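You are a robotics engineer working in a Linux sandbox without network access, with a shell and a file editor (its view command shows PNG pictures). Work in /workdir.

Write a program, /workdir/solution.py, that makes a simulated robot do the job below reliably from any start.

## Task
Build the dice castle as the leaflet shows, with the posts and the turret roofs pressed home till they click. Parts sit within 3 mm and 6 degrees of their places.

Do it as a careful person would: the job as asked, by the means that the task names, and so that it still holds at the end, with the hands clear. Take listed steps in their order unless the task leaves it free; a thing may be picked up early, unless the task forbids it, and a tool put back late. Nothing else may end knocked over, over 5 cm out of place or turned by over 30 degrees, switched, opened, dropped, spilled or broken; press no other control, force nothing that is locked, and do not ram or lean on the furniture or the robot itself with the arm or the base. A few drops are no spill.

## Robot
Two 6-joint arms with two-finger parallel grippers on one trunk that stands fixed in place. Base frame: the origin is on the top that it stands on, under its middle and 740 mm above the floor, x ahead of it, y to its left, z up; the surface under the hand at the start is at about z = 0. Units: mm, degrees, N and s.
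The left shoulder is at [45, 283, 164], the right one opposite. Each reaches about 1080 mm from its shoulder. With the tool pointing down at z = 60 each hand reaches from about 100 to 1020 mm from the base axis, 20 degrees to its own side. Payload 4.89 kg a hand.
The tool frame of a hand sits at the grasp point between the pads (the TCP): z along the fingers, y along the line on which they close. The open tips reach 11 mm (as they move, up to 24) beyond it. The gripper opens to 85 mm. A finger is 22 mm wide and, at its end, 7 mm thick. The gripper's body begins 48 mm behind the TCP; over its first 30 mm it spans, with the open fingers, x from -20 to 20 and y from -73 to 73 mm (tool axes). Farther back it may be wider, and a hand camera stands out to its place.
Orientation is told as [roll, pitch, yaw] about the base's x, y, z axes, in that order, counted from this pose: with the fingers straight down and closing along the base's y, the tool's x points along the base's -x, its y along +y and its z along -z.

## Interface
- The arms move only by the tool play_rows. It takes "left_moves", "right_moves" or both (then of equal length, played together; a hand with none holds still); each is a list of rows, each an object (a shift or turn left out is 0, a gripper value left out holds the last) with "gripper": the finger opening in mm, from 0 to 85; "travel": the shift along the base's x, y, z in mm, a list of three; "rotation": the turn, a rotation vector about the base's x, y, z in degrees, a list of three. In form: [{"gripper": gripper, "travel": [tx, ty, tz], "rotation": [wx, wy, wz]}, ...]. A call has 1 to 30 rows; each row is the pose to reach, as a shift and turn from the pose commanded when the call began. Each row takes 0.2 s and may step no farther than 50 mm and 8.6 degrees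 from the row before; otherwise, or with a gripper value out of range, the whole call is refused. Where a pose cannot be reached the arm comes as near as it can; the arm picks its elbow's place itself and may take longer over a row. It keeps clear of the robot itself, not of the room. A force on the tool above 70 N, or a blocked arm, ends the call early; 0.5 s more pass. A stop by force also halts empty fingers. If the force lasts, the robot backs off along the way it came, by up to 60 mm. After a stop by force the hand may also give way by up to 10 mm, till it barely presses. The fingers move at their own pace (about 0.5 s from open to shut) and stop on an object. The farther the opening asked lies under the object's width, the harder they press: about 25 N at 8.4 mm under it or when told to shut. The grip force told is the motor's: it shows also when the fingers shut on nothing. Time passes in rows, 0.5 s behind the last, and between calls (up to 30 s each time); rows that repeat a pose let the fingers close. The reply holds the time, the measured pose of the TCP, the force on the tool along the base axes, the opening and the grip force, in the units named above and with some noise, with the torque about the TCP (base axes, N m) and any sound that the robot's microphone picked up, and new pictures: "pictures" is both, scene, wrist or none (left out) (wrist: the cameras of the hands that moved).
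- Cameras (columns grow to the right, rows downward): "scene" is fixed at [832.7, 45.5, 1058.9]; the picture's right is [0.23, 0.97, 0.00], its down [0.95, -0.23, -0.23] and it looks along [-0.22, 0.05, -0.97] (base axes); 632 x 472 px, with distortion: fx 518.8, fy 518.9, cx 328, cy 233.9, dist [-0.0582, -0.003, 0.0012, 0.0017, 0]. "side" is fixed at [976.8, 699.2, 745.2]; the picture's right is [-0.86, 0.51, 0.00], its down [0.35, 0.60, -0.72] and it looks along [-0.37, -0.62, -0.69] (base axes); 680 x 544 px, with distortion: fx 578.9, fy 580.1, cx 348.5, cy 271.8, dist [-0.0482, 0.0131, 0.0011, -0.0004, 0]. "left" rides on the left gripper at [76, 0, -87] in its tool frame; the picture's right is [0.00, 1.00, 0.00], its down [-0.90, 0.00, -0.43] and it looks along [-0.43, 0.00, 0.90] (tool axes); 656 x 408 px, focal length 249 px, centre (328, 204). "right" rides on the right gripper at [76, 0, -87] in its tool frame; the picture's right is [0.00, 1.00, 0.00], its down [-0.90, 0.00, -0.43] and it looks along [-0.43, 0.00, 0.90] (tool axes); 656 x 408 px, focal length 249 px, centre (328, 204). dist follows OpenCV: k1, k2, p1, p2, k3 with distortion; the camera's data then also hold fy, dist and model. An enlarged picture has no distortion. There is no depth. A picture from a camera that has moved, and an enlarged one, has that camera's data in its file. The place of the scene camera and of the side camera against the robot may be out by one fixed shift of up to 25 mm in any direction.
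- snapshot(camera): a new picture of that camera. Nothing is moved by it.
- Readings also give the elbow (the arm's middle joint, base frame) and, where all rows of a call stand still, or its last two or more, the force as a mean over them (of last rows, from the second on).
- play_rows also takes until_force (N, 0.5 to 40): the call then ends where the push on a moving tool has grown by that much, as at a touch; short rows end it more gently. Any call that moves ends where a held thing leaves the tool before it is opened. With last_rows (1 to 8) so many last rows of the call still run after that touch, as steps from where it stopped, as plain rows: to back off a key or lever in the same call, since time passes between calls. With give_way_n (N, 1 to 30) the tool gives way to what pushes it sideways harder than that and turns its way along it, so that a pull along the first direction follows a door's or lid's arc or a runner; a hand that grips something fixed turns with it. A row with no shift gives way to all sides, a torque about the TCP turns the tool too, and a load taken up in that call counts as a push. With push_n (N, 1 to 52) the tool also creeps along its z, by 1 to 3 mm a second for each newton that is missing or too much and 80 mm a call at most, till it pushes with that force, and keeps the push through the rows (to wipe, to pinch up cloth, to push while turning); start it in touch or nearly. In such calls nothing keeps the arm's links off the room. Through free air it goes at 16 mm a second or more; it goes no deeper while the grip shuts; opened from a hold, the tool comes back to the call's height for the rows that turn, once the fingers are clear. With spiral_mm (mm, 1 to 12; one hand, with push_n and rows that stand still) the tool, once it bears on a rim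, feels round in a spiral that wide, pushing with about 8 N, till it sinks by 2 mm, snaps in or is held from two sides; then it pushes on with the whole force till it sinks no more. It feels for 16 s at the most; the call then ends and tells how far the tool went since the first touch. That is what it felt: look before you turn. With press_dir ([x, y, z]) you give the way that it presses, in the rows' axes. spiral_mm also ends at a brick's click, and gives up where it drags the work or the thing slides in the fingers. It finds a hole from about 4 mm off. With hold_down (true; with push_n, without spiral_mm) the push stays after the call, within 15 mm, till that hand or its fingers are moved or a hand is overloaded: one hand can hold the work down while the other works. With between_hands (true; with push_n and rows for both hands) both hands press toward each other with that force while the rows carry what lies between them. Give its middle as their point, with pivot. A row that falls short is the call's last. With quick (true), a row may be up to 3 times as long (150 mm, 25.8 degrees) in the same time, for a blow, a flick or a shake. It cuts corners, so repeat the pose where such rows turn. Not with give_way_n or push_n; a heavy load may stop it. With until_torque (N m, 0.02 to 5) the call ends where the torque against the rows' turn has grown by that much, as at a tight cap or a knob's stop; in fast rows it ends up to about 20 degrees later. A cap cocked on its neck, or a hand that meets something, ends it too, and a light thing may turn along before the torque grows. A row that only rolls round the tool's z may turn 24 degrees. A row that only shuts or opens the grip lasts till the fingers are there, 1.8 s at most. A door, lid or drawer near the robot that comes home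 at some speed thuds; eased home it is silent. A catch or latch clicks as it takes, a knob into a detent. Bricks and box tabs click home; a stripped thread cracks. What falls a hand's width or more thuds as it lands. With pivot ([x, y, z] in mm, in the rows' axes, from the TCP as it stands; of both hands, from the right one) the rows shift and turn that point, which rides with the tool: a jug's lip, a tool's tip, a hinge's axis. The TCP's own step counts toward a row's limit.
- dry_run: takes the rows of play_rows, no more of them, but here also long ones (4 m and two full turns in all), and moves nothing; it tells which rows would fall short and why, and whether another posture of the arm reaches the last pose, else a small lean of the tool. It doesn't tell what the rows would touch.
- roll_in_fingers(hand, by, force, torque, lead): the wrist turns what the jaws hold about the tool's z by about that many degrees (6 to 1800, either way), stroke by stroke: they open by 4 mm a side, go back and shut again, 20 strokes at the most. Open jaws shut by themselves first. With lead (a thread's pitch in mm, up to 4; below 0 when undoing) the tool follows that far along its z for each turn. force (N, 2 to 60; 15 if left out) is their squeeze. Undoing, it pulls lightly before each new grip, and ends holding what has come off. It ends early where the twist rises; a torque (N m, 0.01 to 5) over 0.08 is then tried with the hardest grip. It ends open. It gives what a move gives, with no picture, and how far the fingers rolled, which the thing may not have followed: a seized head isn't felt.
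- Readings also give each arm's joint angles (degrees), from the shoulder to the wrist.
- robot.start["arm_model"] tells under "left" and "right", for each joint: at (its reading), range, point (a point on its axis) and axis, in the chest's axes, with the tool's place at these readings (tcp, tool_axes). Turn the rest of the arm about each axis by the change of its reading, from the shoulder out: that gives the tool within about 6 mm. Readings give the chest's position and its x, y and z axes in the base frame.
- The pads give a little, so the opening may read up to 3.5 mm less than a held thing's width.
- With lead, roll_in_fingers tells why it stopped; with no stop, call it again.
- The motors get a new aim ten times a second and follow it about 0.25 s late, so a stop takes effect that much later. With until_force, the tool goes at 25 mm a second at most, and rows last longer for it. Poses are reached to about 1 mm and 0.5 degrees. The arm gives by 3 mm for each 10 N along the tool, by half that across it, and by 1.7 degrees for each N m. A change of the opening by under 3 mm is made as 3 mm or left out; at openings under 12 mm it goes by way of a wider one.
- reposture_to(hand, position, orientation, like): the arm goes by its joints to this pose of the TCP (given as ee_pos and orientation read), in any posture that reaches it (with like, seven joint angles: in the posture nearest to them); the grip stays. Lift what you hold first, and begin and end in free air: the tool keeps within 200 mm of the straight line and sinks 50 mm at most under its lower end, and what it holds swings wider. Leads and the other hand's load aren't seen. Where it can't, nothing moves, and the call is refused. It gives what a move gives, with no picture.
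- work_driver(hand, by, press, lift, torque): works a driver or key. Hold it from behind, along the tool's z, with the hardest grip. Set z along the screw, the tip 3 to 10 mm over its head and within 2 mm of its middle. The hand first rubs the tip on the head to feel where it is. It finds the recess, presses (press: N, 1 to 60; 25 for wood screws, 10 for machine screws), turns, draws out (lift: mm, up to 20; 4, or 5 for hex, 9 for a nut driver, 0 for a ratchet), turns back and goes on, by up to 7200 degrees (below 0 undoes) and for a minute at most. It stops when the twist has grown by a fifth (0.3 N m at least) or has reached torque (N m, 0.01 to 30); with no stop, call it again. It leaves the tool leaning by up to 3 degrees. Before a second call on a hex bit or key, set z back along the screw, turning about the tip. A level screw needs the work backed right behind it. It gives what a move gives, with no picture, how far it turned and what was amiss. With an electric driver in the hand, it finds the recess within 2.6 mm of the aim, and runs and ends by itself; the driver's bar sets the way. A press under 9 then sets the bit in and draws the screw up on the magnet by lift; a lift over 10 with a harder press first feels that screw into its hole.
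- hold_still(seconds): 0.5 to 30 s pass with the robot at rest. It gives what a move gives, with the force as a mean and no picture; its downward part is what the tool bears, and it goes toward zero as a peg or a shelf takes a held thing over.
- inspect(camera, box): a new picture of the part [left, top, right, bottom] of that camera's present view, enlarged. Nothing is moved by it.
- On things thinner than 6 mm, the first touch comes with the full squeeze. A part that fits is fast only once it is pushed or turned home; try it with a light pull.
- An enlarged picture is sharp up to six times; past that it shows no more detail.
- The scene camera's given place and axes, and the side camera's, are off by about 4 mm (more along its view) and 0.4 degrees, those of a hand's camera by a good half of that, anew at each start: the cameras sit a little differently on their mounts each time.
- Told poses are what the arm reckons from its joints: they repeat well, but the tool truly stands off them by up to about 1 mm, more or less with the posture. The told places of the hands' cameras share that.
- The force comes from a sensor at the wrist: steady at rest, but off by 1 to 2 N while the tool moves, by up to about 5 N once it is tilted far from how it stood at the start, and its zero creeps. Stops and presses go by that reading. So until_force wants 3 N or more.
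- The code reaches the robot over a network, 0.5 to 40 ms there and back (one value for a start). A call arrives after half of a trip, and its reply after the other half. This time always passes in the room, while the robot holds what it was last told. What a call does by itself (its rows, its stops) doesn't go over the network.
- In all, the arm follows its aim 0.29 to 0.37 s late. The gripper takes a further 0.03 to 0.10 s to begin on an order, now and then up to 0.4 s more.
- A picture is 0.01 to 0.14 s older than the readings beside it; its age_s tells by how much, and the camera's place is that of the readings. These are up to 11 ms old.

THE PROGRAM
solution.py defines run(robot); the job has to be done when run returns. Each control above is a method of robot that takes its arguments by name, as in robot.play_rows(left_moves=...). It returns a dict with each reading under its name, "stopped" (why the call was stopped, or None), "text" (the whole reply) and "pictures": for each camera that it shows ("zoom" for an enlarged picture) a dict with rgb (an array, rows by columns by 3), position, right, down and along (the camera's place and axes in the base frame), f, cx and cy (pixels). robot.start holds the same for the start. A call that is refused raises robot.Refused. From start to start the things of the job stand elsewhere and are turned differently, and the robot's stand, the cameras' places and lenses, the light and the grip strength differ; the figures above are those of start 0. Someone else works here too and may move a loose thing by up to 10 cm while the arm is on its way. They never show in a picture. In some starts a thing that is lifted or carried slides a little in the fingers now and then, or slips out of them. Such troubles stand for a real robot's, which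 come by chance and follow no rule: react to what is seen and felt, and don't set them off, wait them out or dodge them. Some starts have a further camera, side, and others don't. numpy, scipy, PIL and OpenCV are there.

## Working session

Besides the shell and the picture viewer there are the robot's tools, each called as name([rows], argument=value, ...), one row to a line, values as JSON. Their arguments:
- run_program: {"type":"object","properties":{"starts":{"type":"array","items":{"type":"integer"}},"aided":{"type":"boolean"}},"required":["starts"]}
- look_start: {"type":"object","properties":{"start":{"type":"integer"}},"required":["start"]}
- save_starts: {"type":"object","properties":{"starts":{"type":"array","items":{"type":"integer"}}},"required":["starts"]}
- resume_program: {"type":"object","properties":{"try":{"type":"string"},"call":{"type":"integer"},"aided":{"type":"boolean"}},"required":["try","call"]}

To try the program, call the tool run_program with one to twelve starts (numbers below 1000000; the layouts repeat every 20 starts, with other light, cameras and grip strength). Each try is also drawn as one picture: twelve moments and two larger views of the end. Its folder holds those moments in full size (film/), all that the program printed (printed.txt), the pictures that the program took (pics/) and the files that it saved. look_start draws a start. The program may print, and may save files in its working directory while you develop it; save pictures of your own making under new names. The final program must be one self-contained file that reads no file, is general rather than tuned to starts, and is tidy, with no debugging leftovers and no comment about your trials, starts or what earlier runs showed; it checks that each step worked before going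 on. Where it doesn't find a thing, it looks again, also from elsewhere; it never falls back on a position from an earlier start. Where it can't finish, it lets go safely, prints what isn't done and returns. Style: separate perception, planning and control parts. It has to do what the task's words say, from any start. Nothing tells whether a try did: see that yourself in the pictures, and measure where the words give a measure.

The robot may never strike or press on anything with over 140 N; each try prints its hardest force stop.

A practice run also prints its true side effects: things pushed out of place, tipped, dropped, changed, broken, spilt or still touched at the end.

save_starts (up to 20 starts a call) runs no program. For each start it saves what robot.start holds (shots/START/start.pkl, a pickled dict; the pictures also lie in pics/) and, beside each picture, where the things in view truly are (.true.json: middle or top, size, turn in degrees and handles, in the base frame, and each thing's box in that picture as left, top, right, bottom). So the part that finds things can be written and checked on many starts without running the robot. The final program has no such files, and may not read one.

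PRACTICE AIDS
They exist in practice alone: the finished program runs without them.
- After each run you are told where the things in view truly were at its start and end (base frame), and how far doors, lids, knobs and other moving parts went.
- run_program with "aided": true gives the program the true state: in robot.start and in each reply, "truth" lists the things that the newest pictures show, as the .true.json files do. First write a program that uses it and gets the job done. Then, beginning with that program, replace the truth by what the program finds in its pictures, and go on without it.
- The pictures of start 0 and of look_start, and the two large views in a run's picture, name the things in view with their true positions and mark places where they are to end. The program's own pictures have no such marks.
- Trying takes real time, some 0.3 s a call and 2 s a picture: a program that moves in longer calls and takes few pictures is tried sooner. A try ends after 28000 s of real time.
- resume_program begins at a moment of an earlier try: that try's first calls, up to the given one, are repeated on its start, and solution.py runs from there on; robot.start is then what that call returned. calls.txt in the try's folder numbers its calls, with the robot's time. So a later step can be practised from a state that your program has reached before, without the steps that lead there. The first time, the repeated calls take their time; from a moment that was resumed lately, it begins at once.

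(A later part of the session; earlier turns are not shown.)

```bash
cd /workdir; cat src/d_fit.py src/e_find.py
```

```text
# ======================================================================================
# Perception: pictures, and fitting a shape to their edges
# ======================================================================================

# Each paint from lit to shaded, as log(red/green), log(blue/green) and log brightness against the mat's colour,
# with how far a colour may stray from that line.
PAINTS = {
    "mat": ([(0.10, 0.06, 0.4), (0.0, 0.03, 0.0), (-0.4, 0.0, -0.9)], 0.10),
    "wood": ([(0.69, 0.01, 0.9), (0.81, -0.20, 0.25), (0.93, -0.38, -0.3)], 0.045),
    "pale": ([(0.52, 0.26, 1.0), (0.61, 0.12, 0.55), (0.66, 0.05, -0.1)], 0.055),
    "grey": ([(0.53, 0.35, 0.4), (0.54, 0.34, -0.4)], 0.06),
    "dark": ([(0.55, 0.33, -0.5), (0.58, 0.28, -2.2)], 0.17),
    "brown": ([(0.88, -0.03, 0.15), (1.10, -0.30, -0.6), (1.30, -0.60, -1.5)], 0.07),
    "orange": ([(1.08, -0.35, 0.4), (1.27, -1.0, -0.25), (1.5, -1.6, -0.9)], 0.11),
    "yellow": ([(0.66, -0.6, 0.65), (0.72, -1.25, 0.0), (0.8, -1.7, -0.7)], 0.13),
    "red": ([(1.6, 0.05, -0.1), (2.2, 0.07, -0.8), (2.5, 0.0, -1.6)], 0.16),
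    "felt": ([(1.1, 0.26, 0.1), (1.95, 0.36, -1.1)], 0.08),
    "blue": ([(0.1, 0.72, 0.2), (-0.9, 1.1, -1.0)], 0.18),
}
LOOKS_LIKE = {"pale": {"pale": 1, "wood": 0.42, "grey": 0.3}, "paper": {"pale": 1, "grey": 1},
              "grey": {"grey": 1, "dark": 1}, "brown": {"brown": 1, "red": 0.6, "orange": 0.3}}


def log_colours(rgb):
    return np.log(rgb.astype(np.float32) + 4)


def mat_colour(pictures):
    """The mat's colour as a camera shows it, which tells that camera's gain and colour cast."""
    colours = np.vstack([log_colours(picture["rgb"][::3, ::3]).reshape(-1, 3) for picture in pictures])
    green = (colours[:, 1] > colours[:, 0] + 0.3) & (colours[:, 1] > colours[:, 2] + 0.08) & (colours[:, 1] > 3.6)
    return np.median(colours[green], axis=0) if green.sum() > 300 else np.log([72, 125, 95])


class Palette:
    """A table from colours to the chance that they show each paint."""

    LOW, STEP, COUNT = np.array([-1.4, -2.0, -2.6]), np.array([0.03, 0.03, 0.12]), (150, 120, 34)
    SCALE = np.array([1, 1, 0.35])      # brightness varies more than hue

    def __init__(self):
        grid = np.float32((self.LOW + np.indices(self.COUNT, np.int16).reshape(3, -1).T * self.STEP) * self.SCALE)
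        chances = {}
        for name, (line, stray) in PAINTS.items():
            line, miss = np.float32(np.array(line) * self.SCALE), np.inf
            for a, b in zip(line, line[1:]):
                nearest = a + np.clip((grid - a) @ (b - a) / np.sum((b - a) ** 2), 0, 1)[:, None] * (b - a)
                miss = np.minimum(miss, np.sum((grid - nearest) ** 2, axis=1))
            chances[name] = (1 + miss / (6 * stray ** 2)) ** -4 / stray
        total = sum(chances.values()) + 0.01
        self.tables = {name: np.float16(sum(share * chances[paint] for paint, share in shares.items()) / total)
                       for name, shares in ({name: {name: 1} for name in PAINTS} | LOOKS_LIKE).items()}

    def entries(self, rgb, mat):
        colours = cv2.GaussianBlur(log_colours(rgb), (0, 0), 0.6) - np.float32(mat)
        features = colours @ np.float32([[1, 0, 1 / 3], [-1, -1, 1 / 3], [0, 1, 1 / 3]])
        index = np.rint((features - self.LOW) / self.STEP).astype(int)
        return np.int32(np.ravel_multi_index(tuple(np.moveaxis(index, -1, 0)), self.COUNT, mode="clip"))


PALETTE = Palette()


def covered(points, eye, screens):
    """Which points some (shape, pose) pairs hide from the eye."""
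    hidden = np.zeros(len(points), bool)
    for shape, pose in screens:
        back = inverse(pose)
        hidden[~hidden] = shape.hides(apply(back, points[~hidden]), apply(back, eye))
    return hidden


class View:
    """A picture with its camera's pose, the mat's colour in it, and the solid things known to stand in its way."""

    def __init__(self, picture, camera, mat, screens=()):
        self.rgb, self.camera, self.mat, self.screens = picture["rgb"], camera, mat, list(screens)
        self.focal = picture["f"]
        self.middle = np.array([picture["cx"], picture["cy"]]) - 0.5
        self.size = np.array(self.rgb.shape[1::-1])
        self._slopes = {}

    def project(self, points):
        local = apply(inverse(self.camera), points)
        return self.middle + self.focal * local[..., :2] / np.maximum(local[..., 2:], 1.0)

    def ray(self, pixels):
        flat = (np.asarray(pixels, float) - self.middle) / self.focal
        return unit(np.concatenate([flat, np.ones_like(flat[..., :1])], axis=-1) @ self.camera[:3, :3].T)

    def on_level(self, pixels, z):
        rays = self.ray(pixels)
        return self.camera[:3, 3] + rays * (z - self.camera[2, 3]) / np.minimum(rays[..., 2:], -1e-3)

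    def contains(self, pixels, border=0):
        return np.all((pixels >= border) & (pixels <= self.size - 1 - border), axis=-1)

    def screened(self, points, others=()):
        """Which points the hands or the given (shape, pose) pairs cover."""
        return covered(points, self.camera[:3, 3], [*self.screens, *others])

    def slopes(self, blur):
        """Colour gradients along x and y at a scale, and the level of their noise."""
        if blur not in self._slopes:
            image = cv2.GaussianBlur(np.log(self.rgb.astype(np.float32) + 25), (0, 0), blur)
            dx, dy = (cv2.Sobel(image, cv2.CV_32F, i, 1 - i, scale=blur / 8) for i in (1, 0))
            self._slopes[blur] = dx, dy, float(np.median(np.linalg.norm(dx[::4, ::4], axis=2))) + 0.002
        return self._slopes[blur]

    def entries(self):
        return PALETTE.entries(self.rgb, self.mat)

    def paint(self, name, where=np.s_[:]):
        """How well the pixels (or those at an index) match a paint, from 0 to 1."""
        return np.float32(PALETTE.tables[name][self.entries[where]])

    def outline(self, solid, pose):
        """The corners, in pixels, of the outline of as much of a solid as lies before the camera."""
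        points = apply(pose, solid.vertices)
        ahead = lambda points: apply(inverse(self.camera), points)[:, 2] > 10
        if not ahead(points).all():
            points = apply(pose, np.linspace(*np.array(solid.edges).transpose(1, 0, 2)[:2], 8)).reshape(-1, 3)
            points = points[ahead(points)]
        return cv2.convexHull(np.float32(self.project(points)))[:, 0] if len(points) > 2 else np.zeros((0, 2))

    def open_pixels(self):
        """1 where no screen covers the picture, else 0."""
        mask = np.ones(self.rgb.shape[:2], np.uint8)
        for outline in (self.outline(solid, pose) for shape, pose in self.screens for solid in shape.solids):
            if len(outline):
                cv2.fillConvexPoly(mask, np.int32(outline), 0)
        return mask

    def homography(self, corner, cell):
        """From the cells of a level grid with that corner to pixels."""
        lens = np.array([[self.focal, 0, self.middle[0]], [0, self.focal, self.middle[1]], [0, 0, 1]])
        return lens @ inverse(self.camera)[:3] @ np.column_stack([(cell, 0, 0, 0), (0, cell, 0, 0), (*corner, 1)])


def sample(image, pixels):
    pixels = np.asarray(pixels, np.float32)
    grid = pixels.reshape(len(pixels), -1, 2)
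    values = cv2.remap(image, grid[..., 0], grid[..., 1], cv2.INTER_LINEAR, borderMode=cv2.BORDER_REPLICATE)
    return values.reshape(pixels.shape[:-1] + image.shape[2:])


def spread(mm, degrees, axes=None):
    """A pose's uncertainty: columns are shifts and turns of one standard deviation."""
    axes = np.eye(3) if axes is None else axes[:3, :3]
    columns = np.zeros((6, 6))
    columns[:3, :3], columns[3:, 3:] = axes * np.broadcast_to(mm, 3), axes * np.broadcast_to(degrees, 3)
    return columns


def nudged(pose, twist, pivot):
    return shift(*(pivot + twist[:3])) @ turn(twist[3:]) @ shift(*-pivot) @ pose


class EdgeMatches:
    """The visible edge points of a posed shape in a view, each with the picture's edges near it."""

    CANDIDATES = 4

    def __init__(self, shape, pose, view, others, most):
        self.view, edges = view, shape.edges
        eye = apply(inverse(pose), view.camera[:3, 3])
        sight = eye - edges.point
        faces = np.sum(sight * edges.left, axis=1), np.sum(sight * edges.right, axis=1)
        wanted = np.where(edges.rounded, faces[0] * faces[1] <= 0, np.maximum(*faces) > 0)
        wanted &= np.abs(np.sum(unit(sight) * edges.along, axis=1)) < 0.97
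        wanted &= view.contains(view.project(apply(pose, edges.point)), 3)
        index = np.flatnonzero(wanted)
        index = index[::len(index) // (2 * most) + 1]
        index = index[~shape.hides(edges.point[index], eye)]
        index = index[~view.screened(apply(pose, edges.point[index]), others)]
        self.count, self.local, self.paints = len(index), edges.point[index], edges.paint[index]
        self.points = apply(pose, self.local)
        self.pixels = view.project(self.points)
        step = lambda directions: view.project(self.points + 0.1 * directions @ pose[:3, :3].T) - self.pixels
        self.normals = unit(step(edges.along[index]))[:, ::-1] * (1, -1)
        self.normals *= np.where(np.sum(step(edges.inward[index]) * self.normals, axis=1) > 0, 1, -1)[:, None]
        # How many pixels a point moves across its edge for a millimetre along each base axis.
        self.pull = np.stack([np.sum((view.project(self.points + 0.01 * axis) - self.pixels) * self.normals, axis=1)
                              for axis in (X, Y, Z)], axis=1) * 100

    def jacobian(self, pivot):
        return np.hstack([self.pull, np.radians(np.cross(self.points - pivot, self.pull))])

    def search(self, reach):
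        """Finds the edges within reach (pixels) that have the part's paint on their inner side."""
        self.blur = blur = 1 if reach <= 16 else 2 if reach <= 36 else 4
        offsets = np.arange(-int(reach / blur) - 1, int(reach / blur) + 2) * float(blur)
        pixels = self.pixels[:, None] + offsets[:, None] * self.normals[:, None]
        dx, dy, noise = self.view.slopes(blur)
        dx, dy, (nx, ny) = sample(dx, pixels), sample(dy, pixels), self.normals.T[:, :, None, None]
        across, along = np.linalg.norm(dx * nx + dy * ny, axis=2), np.linalg.norm(dx * ny - dy * nx, axis=2)
        before, here, after = across[:, :-2], across[:, 1:-1], across[:, 2:]
        is_edge = (here > before) & (here >= after) & (here > 2.5 * noise) & (here > 1.8 * along[:, 1:-1])
        strength = np.where(is_edge & self.view.contains(pixels[:, 1:-1], 1), here / (here + 6 * noise), 0)
        inner = pixels[:, 1:-1] + (1.5 + 1.5 * blur) * self.normals[:, None]
        inner = np.clip(np.rint(inner), 0, self.view.size - 1).astype(int)
        for name in set(self.paints):
            rows = self.paints == name
            strength[rows] *= 0.2 + 0.8 * self.view.paint(name, (inner[rows, :, 1], inner[rows, :, 0]))
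        place = offsets[1:-1] + blur * (before - after) / np.minimum(2 * (before - 2 * here + after), -1e-9)
        best = np.argsort(-strength, axis=1)[:, :self.CANDIDATES]
        self.strength = np.take_along_axis(strength, best, 1)
        self.offsets = np.where(self.strength > 0, np.take_along_axis(place, best, 1), 1e3)


class Fit:
    """The pose of a rigid group of (shape, pose) pairs from the edges in some views, given the guess' uncertainty.

    pose is that of the first; support is the share of the visible edges that the pictures confirm.
    """

    STAGES = (1.0, 0.3, 0.08, 0.0)
    INDEPENDENT = 30        # the edge points of a view count as this many separate measurements

    def __init__(self, group, uncertainty, views, others=(), stages=STAGES, most=350, pivot=None):
        group = [tuple(member) for member in group]
        self.pose, self.motion = group[0][1], np.eye(4)
        self.support = self.quality = self.surprise = 0.0
        self.covariance = uncertainty @ uncertainty.T
        pivot = apply(self.pose, group[0][0].centre) if pivot is None else pivot
        state, dice = np.zeros(6), np.random.default_rng(0)
        for scale in stages:
            moved = [(shape, self.motion @ pose) for shape, pose in group]
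            found = [[EdgeMatches(shape, pose, view, [*moved[:i], *moved[i + 1:], *others], most)
                      for i, (shape, pose) in enumerate(moved)] for view in views]
            self.matches, weights = [], []
            for in_view in found:
                count = sum(matches.count for matches in in_view)
                self.matches += [matches for matches in in_view if matches.count and count >= 8]
                weights += [self.INDEPENDENT / max(count, 100)] * (count if count >= 8 else 0)
            if not self.matches:
                return
            slopes = [matches.jacobian(apply(self.motion, pivot)) @ uncertainty for matches in self.matches]
            for matches, slope in zip(self.matches, slopes):
                matches.search(np.clip(2.5 * scale * np.percentile(np.linalg.norm(slope, axis=1), 80), 5, 90))
            self._slope, self._weight = np.vstack(slopes), np.array(weights)
            self._offsets = np.vstack([matches.offsets for matches in self.matches])
            self._strength = np.vstack([matches.strength for matches in self.matches])
            self._blur = np.concatenate([np.full(matches.count, matches.blur) for matches in self.matches])
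            steps = [self._descend(start, state) for start in self._starts(scale, state, dice)]
            step = max(steps, key=lambda step: self._merit(step[None], state, 1.0)[0])
            state = state + step
            self.motion = nudged(np.eye(4), uncertainty @ state, pivot)
            self.pose = self.motion @ group[0][1]
        self.residuals, self.weights = self._nearest(step, 1.0)
        self.support = float(np.mean((np.abs(self.residuals) < 1.6) & (self.weights > 0.04)))
        self.quality = float(np.mean(self.weights))
        self.covariance = uncertainty @ np.linalg.inv(self._normal_matrix(self.weights)) @ uncertainty.T
        self.surprise = float(np.linalg.norm(state))

    def _starts(self, scale, state, dice):
        """The standing pose and the most promising of many random ones near it."""
        starts = np.zeros((1, 6))
        if scale > 0:
            tries = dice.normal(size=(900, 6)) * scale * dice.uniform(0.4, 1.4, (900, 1))
            for keep in (30, 5):
                tries = tries[np.argsort(-self._merit(tries, state, 2.5, stride=3))[:keep]]
                if keep > 5:
                    tries = np.repeat(tries, 20, axis=0) + dice.normal(size=(20 * keep, 6)) * scale * 0.25
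            starts = np.vstack([starts, tries])
        return starts

    def _merit(self, steps, state, width, stride=1):
        rows = slice(None, None, stride)
        moved = (steps @ self._slope[rows].T).astype(np.float32)
        miss = (self._offsets[rows].astype(np.float32) - moved[..., None]) / (width * self._blur[rows, None])
< truncated lines 276-348 >
...:], degrees=True).as_matrix()
        pixels = [view.project(np.einsum("nij,pj->npi", axes, points) + places[:, None] * (1, 1, 0))
                  for points in (inside, outside)]
        return np.subtract(*(np.sum(sample(image, spots) * view.contains(spots), axis=1) for spots in pixels))

    dice, fits = np.random.default_rng(0), []
    for heading in (-40, -20, 0, 20, 40):
        places = dice.uniform((200, -400, heading - 10), (600, 500, heading + 10), (2000, 3))
        for size in (25, 12, 6, 3):
            places = np.repeat(places[np.argsort(-merits(places))[:10]], 40, axis=0)
            places += dice.normal(size=places.shape) * size * (1, 1, 0.25)
        x, y, heading = places[np.argmax(merits(places))]
        fits.append(Fit([(LEAFLET.shape, shift(x, y) @ turn(Z, heading))], spread((12, 12, 3), (0.2, 0.2, 2.5)), [view]))
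    best = max(fits, key=lambda fit: fit.support ** 2 * sum(matches.count for matches in fit.matches))
    return levelled(best.pose, 0) if best.support > 0.7 else None


@functools.lru_cache(maxsize=None)
def probes(shape, gap):
    """Points that should show each of a shape's paints, and points around it that should not: (paint, points, weight)."""
    dice = np.random.default_rng(0)
    groups = []
    for paint in sorted({solid.paint for solid in shape.solids}):
        skin = Shape([solid for solid in shape.solids if solid.paint == paint], skin_step=shape.skin_step).skin
        groups.append((paint, dice.permutation(skin)[:60], np.sqrt(len(skin))))
    total = sum(weight for _, _, weight in groups)
    around = dice.uniform(shape.low - 2 * gap, shape.high + 2 * gap, (4000, 3))
    around = around[np.abs(shape.depth(around) - 1.3 * gap) < 0.4 * gap][:60]
    main = max(groups, key=lambda group: group[2])[0]
    return [(paint, points, weight / total) for paint, points, weight in groups] + [(main, around, -0.6)]


class Sighting:
    """A thing that may be there (with its holder, if it stands in one), and the pixels for and against it."""

    def __init__(self, thing, shape, views, quality=1.0):
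        self.thing, self.shape, self.quality = thing, shape, quality
        self.stands = shape is not thing.shape
        self.patches = []
        for view in views:
            outlines = [view.outline(solid, thing.pose) for solid in shape.solids]
            corners = np.vstack(outlines)
            low = np.clip(corners.min(axis=0, initial=1e4), 0, view.size).astype(int)
            high = np.clip(corners.max(axis=0, initial=0) + 2, low, view.size).astype(int)
            window = np.s_[low[1]:high[1], low[0]:high[0]]
            masks = collections.defaultdict(lambda: np.zeros((high - low)[::-1], np.uint8))
            for solid, outline in zip(shape.solids, outlines):
                if len(outline) and np.all(high > low):
                    cv2.fillConvexPoly(masks[solid.paint], np.int32(16 * (outline - low)), 1, shift=4)
            votes = [np.where(mask, view.paint(paint, window) - 0.4, -1) for paint, mask in masks.items()]
            votes = np.max(votes, axis=0) if votes else np.zeros((high - low)[::-1])
            self.patches.append((window, votes > -1, np.where(votes > -1, votes, 0)))

    def weigh(self, unexplained):
        """Sums up the evidence in pixels that nothing else explains; returns it per pixel covered."""
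        gain = area = 0.0
        for (window, covers, votes), mask in zip(self.patches, unexplained):
            gain += np.sum(votes * mask[window])
            area += np.sum(covers * (0.3 + 0.7 * mask[window]))
        self.worth = gain * self.quality
        return gain / max(area, 50)

    def claim(self, unexplained):
        for (window, _, votes), mask in zip(self.patches, unexplained):
            mask[window][votes > 0] = 0


class Search:
    """Finds things by their paints in a block of space that several views show, then by their edges."""

    def __init__(self, views, mat, low, high, known=(), cell=3.0):
        self.views, self.mat, self.known, self.cell = views, mat, list(known), cell
        self.corner, self.far_corner = np.array(low, float), np.array(high, float)
        self.counts = tuple(int(count) for count in ((np.array(high) - low) / cell + 1)[::-1])
        self.volumes, self.masks = {}, [view.open_pixels.copy() for view in views]
        for thing in self.known:
            Sighting(thing, thing.shape, views).claim(self.masks)

    def volume(self, paint):
        if paint not in self.volumes:
            self.volumes[paint] = paint_layers(self.views, self.masks, paint, self.corner, self.cell, self.counts)
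            for thing in self.known:
                self._erase(thing, self.volumes[paint])
        return self.volumes[paint]

    def _erase(self, thing, volume):
        corners = self._cells(apply(thing.pose, thing.shape.vertices))
        low = np.clip(corners.min(axis=0) - 2, 0, self.counts).astype(int)
        high = np.clip(corners.max(axis=0) + 3, 0, self.counts).astype(int)
        for level in range(low[0], high[0]):
            cells = np.mgrid[level:level + 1, low[1]:high[1], low[2]:high[2]].reshape(3, -1).T
            points = apply(inverse(thing.pose), self.corner + cells[:, ::-1] * self.cell)
            volume[tuple(cells[thing.shape.depth(points) < 2.5].T)] = 0

    def _cells(self, points):
        return ((points - self.corner) / self.cell)[..., ::-1]

    def scores(self, shape, poses):
        total = 0
        for paint, points, weight in probes(shape, 2 * self.cell):
            cells = self._cells(np.einsum("nij,pj->npi", poses[:, :3, :3], points) + poses[:, None, :3, 3])
            values = ndimage.map_coordinates(self.volume(paint), np.moveaxis(cells, -1, 0), order=1)
            total = total + weight * values.mean(axis=1)
        return total

    def _guesses(self, kind, rests):
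        """(score, pose, shape, rest's number) where the paints match best, for each way that the thing may rest."""
        guesses = []
        for number, (rest, shape) in enumerate(rests):
            span = 360 / kind.turns if abs(rest[2, 2]) > 0.99 else 360
            corners = apply(rest, shape.vertices)
            steps = max(1, int(np.radians(span) * np.ptp(corners[:, :2], axis=0).max() / (4 * self.cell)))
            on_mat = shape is not kind.shape or kind in (BASE, STAND)
            floor = MAT_THICKNESS if on_mat else MAT_THICKNESS / 2
            for heading in np.arange(steps) * span / steps:
                pose = shift(z=floor - corners[:, 2].min()) @ turn(Z, heading) @ rest
                poses = np.array([shift(*place) @ pose for place in self._best_places(kind.shape, pose, on_mat)])
                if len(poses):
                    scores = self.scores(kind.shape, poses)
                    guesses += [(score, pose, shape, number) for score, pose in zip(scores, poses)]
        return sorted(guesses, key=lambda guess: -guess[0])

    def _best_places(self, shape, pose, on_mat):
        levels, rows, columns = self.counts
        total = np.zeros((rows, columns), np.float32)
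        for paint, points, weight in probes(shape, 2 * self.cell):
            cells = np.rint((apply(pose, points[:30]) - Z * self.corner[2]) / self.cell).astype(int)
            for x, y, z in cells[(cells[:, 2] >= 0) & (cells[:, 2] < levels)]:
                part = self.volume(paint)[z, max(y, 0):rows + min(y, 0), max(x, 0):columns + min(x, 0)]
                top, left = max(-y, 0), max(-x, 0)
                total[top:top + part.shape[0], left:left + part.shape[1]] += np.float32(weight / len(cells)) * part
        peaks = np.argwhere((total > 0.15) & (total == cv2.dilate(total, np.ones((7, 7)))))
        peaks = peaks[np.argsort(-total[tuple(peaks.T)])]
        places = self.corner + np.column_stack([peaks[:, ::-1], np.zeros(len(peaks))]) * self.cell
        centres = places + apply(pose, shape.centre)
        margins = np.minimum(centres - self.corner, self.far_corner - centres)[:, :2].min(axis=1)
        return places[(margins > 0.7 * min(shape.radius, 50)) & (self.mat.height(centres) >= on_mat)][:10, :2]

    def _climb(self, kind, pose, stands):
        """Improves a pose by random trials that keep it at table height."""
        dice, lean = np.random.default_rng(0), 0.1 if stands else 0.5
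        for size in self.cell * np.array([1, 0.8, 0.6, 0.4]):
            steps = dice.normal(size=(60, 6)) * size * np.array([1, 1, 0 if stands else 0.5, lean, lean, 1])
            steps[0] = 0
            poses = np.tile(pose, (len(steps), 1, 1))
            poses[:, :3, :3] = Rotation.from_rotvec(steps[:, 3:] / kind.shape.radius).as_matrix() @ pose[:3, :3]
            poses[:, :3, 3] = apply(pose, kind.shape.centre) + steps[:, :3] - poses[:, :3, :3] @ kind.shape.centre
            if not stands:
                lowest = (poses[:, 2, :3] @ kind.shape.vertices.T).min(axis=1) + poses[:, 2, 3]
                poses[:, 2, 3] += np.clip(lowest, 0, MAT_THICKNESS) - lowest
            pose = poses[np.argmax(self.scores(kind.shape, poses))]
        return pose

    def _places(self, kind, rests, count):
        """For each of the most promising places, some unlike guesses (pose, shape) for each way to rest."""
        places = []
        for score, pose, shape, rest in self._guesses(kind, rests)[:3000]:
            centre = apply(pose, kind.shape.centre)
            near = [place for place in places if np.hypot(*(place[0] - centre)[:2]) < min(kind.shape.radius, 30)]
            if not near and len(places) < count and (not places or score > 0.35 * places[0][1]):
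                places.append((centre, score, [(pose, shape, rest)]))
            elif near and score > 0.5 * near[0][1]:
                rivals = [other for other, _, other_rest in near[0][2] if other_rest == rest]
                if len(rivals) < 4 and not any(alike(kind, pose, other, 1000, 35) for other in rivals):
                    near[0][2].append((pose, shape, rest))
        return [[guess[:2] for guess in place[2]] for place in places]

    def _sightings(self, kind, guesses):
        """Fits those guesses at a place whose outlines agree best with the views."""
        rough = [Sighting(Thing(kind, self._climb(kind, pose, shape is not kind.shape)), shape, self.views)
                 for pose, shape in guesses]
        rough = sorted((guess for guess in rough if guess.weigh(self.masks) > 0), key=lambda guess: -guess.worth)
        for guess in rough[:8]:
            if guess.worth > 0.5 * rough[0].worth:
                pose, per_mm = guess.thing.pose, np.degrees(1 / guess.shape.radius)
                rounds = [((3, 3, 0.6), (1.2, 1.2, 4 * per_mm))] if guess.stands else [
                    ((4.5, 4.5, 2), np.array([1.5, 1.5, 6]) * per_mm), (2, 2.5 * per_mm)]
                for mm, degrees in rounds:
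                    fit = Fit([(guess.shape, pose)], spread(mm, degrees), self.views, self.known, (1, 0.3, 0), most=60)
                    pose = fit.pose
                if fit.support > 0.35:
                    yield Sighting(Thing(kind, pose), guess.shape, self.views, fit.quality)

    def find(self, wanted, standing=False):
        """Sightings of up to so many things of each kind: those that explain most of what the views show.

        With standing, things that only fall over by mishap are looked for in their holders alone.
        """
        pool, unexplained = [], [mask.copy() for mask in self.masks]
        for kind in wanted:
            similar = sum(count for other, count in wanted.items() if other.paint == kind.paint)
            rests = kind.rests[-1:] if standing and kind.slender else kind.rests
            for guesses in self._places(kind, rests, similar + 4):
                pool += self._sightings(kind, guesses)
        places = []
        while pool := sorted((one for one in pool if one.weigh(unexplained) > 0.1), key=lambda one: one.worth):
            best = pool[-1]
            best.claim(unexplained)
            rivals = [one for one in pool if overlap(best.thing, one.thing)]
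            places.append({one.thing.kind: one for one in rivals})
            pool = [one for one in pool if one not in rivals]
        # Parts that look alike are told apart best all together, since it is known how many there are of each.
        kinds = list(collections.Counter(wanted).elements())
        worth = np.array([[place[kind].worth if kind in place else 0 for place in places] for kind in kinds])
        return [places[j][kinds[i]] for i, j in zip(*linear_sum_assignment(worth, maximize=True)) if worth[i, j] > 0]


def overlap(a, b):
    """Whether two sightings claim the same space."""
    if np.linalg.norm(a.centre - b.centre) > a.shape.radius + b.shape.radius:
        return False
    return any(np.mean(one.shape.depth(apply(inverse(one.pose) @ two.pose, two.shape.skin[::5])) < 2.5) > 0.2
               for one, two in ((a, b), (b, a)))


def alike(kind, a, b, mm, degrees):
    """Whether two poses put a thing of this kind in about the same place, seen through its symmetries."""
    centres = apply(a, kind.shape.centre), apply(b, kind.shape.centre)
    return np.linalg.norm(centres[0] - centres[1]) < mm and gap_between(nearest_twin(kind, a, b), b)[1] < degrees


def nearest_twin(kind, pose, other):
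    """Of the poses that look the same as this one, the one that is turned least from the other."""
    return max((pose @ symmetry for symmetry in kind.symmetries), key=lambda twin: np.sum(twin[:3, :3] * other[:3, :3]))


def twist_between(start, end, pivot):
    motion = end @ inverse(start)
    return np.concatenate([apply(motion, pivot) - pivot, turn_between(start, end)])


def levelled(pose, height):
    """A standing thing's pose, set upright at that height."""
    return shift(*pose[:2, 3], height) @ frame(axes=(align(pose[:3, 2], Z) @ pose)[:3, :3])


def calibrate(views, thing, mounts):
    """Refines the hand cameras' mounts, and the pose of a thing on the mat, so that all views of it agree."""
    seen = []
    for view in views:
        fit = Fit([thing], spread(4, 1.2), [view])
        if fit.support > 0.5:
            noise = fit.covariance + spread(0.3, 0.05) ** 2
            seen.append((view, inverse(view.camera) @ fit.pose, np.linalg.inv(np.linalg.cholesky(noise))))
    standing = levelled(thing.pose, MAT_THICKNESS - thing.shape.low[2])
    scales = np.array([(20, 20, 0.5, 0.1, 0.1, 5)] + [(2.5, 2.5, 2.5, 0.3, 0.3, 0.3)] * len(mounts))

    def corrected(values):
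        steps = values.reshape(-1, 6) * scales
        return (nudged(standing, steps[0], thing.centre),
                {side: mounts[side] @ nudged(np.eye(4), step, np.zeros(3)) for side, step in zip(mounts, steps[1:])})

    def misses(values):
        pose, cameras = corrected(values)
        return np.concatenate([values] + [
            weight @ twist_between(pose, view.tool @ cameras[view.side] @ local, thing.centre)
            for view, local, weight in seen])

    return corrected(least_squares(misses, np.zeros(scales.size), loss="soft_l1", f_scale=2).x)
```

```bash
cd /workdir; sed -n 270,300p src/d_fit.py; sed -n 1,58p src/e_find.py
```

```text
        return starts

    def _merit(self, steps, state, width, stride=1):
        rows = slice(None, None, stride)
        moved = (steps @ self._slope[rows].T).astype(np.float32)
        miss = (self._offsets[rows].astype(np.float32) - moved[..., None]) / (width * self._blur[rows, None])
        hit = np.max(self._strength[rows] / (1 + miss * miss), axis=2)
        return 6 * stride * hit @ self._weight[rows] - 0.5 * np.sum((state + steps) ** 2, axis=1)

    def _nearest(self, step, width):
        miss = self._offsets - (self._slope @ step)[:, None]
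        weights = self._strength / (1 + (miss / (width * self._blur[:, None])) ** 2) ** 2
        rows, best = np.arange(len(miss)), np.argmax(weights, axis=1)
        return miss[rows, best], weights[rows, best]

    def _normal_matrix(self, weights):
        return np.eye(6) + self._slope.T @ (self._slope * (weights * self._weight * 4 / self._blur ** 2)[:, None])

    def _descend(self, step, state):
        for width in (3, 2.5, 2, 1.5, 1.2, 1, 1, 1):
            miss, weights = self._nearest(step, width)
            push = self._slope.T @ (weights * self._weight * 4 / self._blur ** 2 * miss) - (state + step)
            step = step + np.linalg.solve(self._normal_matrix(weights), push)
        return step


# ======================================================================================
# Perception: finding things anywhere on the table
# ======================================================================================

def paint_layers(views, masks, name, corner, cell, counts, fewest=2):
    """For a block of cells (z, y, x): how well the views whose masks show a cell agree that it has this paint."""
    sums = np.zeros((*counts, 2), np.float32)
    for view, mask in zip(views, masks):
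        image = np.dstack([np.log(view.paint(name) + 0.2) * mask, mask])
        for level, layer in enumerate(sums):
            layer += cv2.warpPerspective(image, view.homography(corner + Z * level * cell, cell), counts[:0:-1],
                                         flags=cv2.INTER_LINEAR | cv2.WARP_INVERSE_MAP)
    agreement = np.exp(sums[..., 0] / np.maximum(sums[..., 1], 1e-3)) - 0.2
    return np.where(sums[..., 1] > fewest - 0.5, agreement, np.float32(0.25))


class Mat(collections.namedtuple("Mat", "pose half")):
    """The mat's middle and axes (y along its longer side), and half its size."""

    def height(self, points, border=5):
        """The height of what lies under points: the mat, taken a border wider, or the table."""
        return MAT_THICKNESS * np.all(np.abs(apply(inverse(self.pose), points)[..., :2]) < self.half + border, axis=-1)

    def spot(self, x, y, z=0.0):
        """A point given in shares of the half size from the middle, and a height above the mat."""
        return apply(self.pose, (*(self.half * (x, y)), z))


def find_mat(views):
    """The mat, or None if it isn't seen."""
    corner, cell = np.array([100, -900, MAT_THICKNESS]), 3
    seen = np.any([paint_layers([view], [view.open_pixels], "mat", corner, cell, (1, 600, 350), 1)[0] > 0.6
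                   for view in views], axis=0)
    labels, count = ndimage.label(ndimage.binary_closing(ndimage.binary_opening(seen, iterations=4), iterations=6))
    if count == 0:
        return None
    rows, columns = np.nonzero(labels == np.argmax(np.bincount(labels.ravel())[1:]) + 1)
    middle, size, angle = cv2.minAreaRect(np.float32(np.column_stack([columns, rows]) * cell + corner[:2]))
    if size[0] > size[1]:
        size, angle = size[::-1], angle + 90
    return Mat(shift(*middle, MAT_THICKNESS) @ turn(Z, (angle + 90) % 180 - 90), np.array(size) / 2)


def find_leaflet(view):
    """The pose of the leaflet, whose board leans back toward the robot; None if it isn't seen well."""
    across, up = np.meshgrid(np.linspace(-0.5, 0.5, 10), np.linspace(0, 1, 8))
    rim = (np.abs(across) == 0.5) | (up % 1 == 0)
    inside = on_leaflet(across.ravel() * (LEAFLET_WIDTH - 24), up.ravel() * (LEAFLET_LENGTH - 24) + 12)
    outside = on_leaflet(across[rim] * (LEAFLET_WIDTH + 50), up[rim] * (LEAFLET_LENGTH + 50) - 25)
    image = (cv2.blur(view.paint("paper"), (5, 5)) - 0.4) * view.open_pixels

    def merits(places):
        axes = Rotation.from_euler("z", places[:, 2:], degrees=True).as_matrix()
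        pixels = [view.project(np.einsum("nij,pj->npi", axes, points) + places[:, None] * (1, 1, 0))
                  for points in (inside, outside)]
        return np.subtract(*(np.sum(sample(image, spots) * view.contains(spots), axis=1) for spots in pixels))
```

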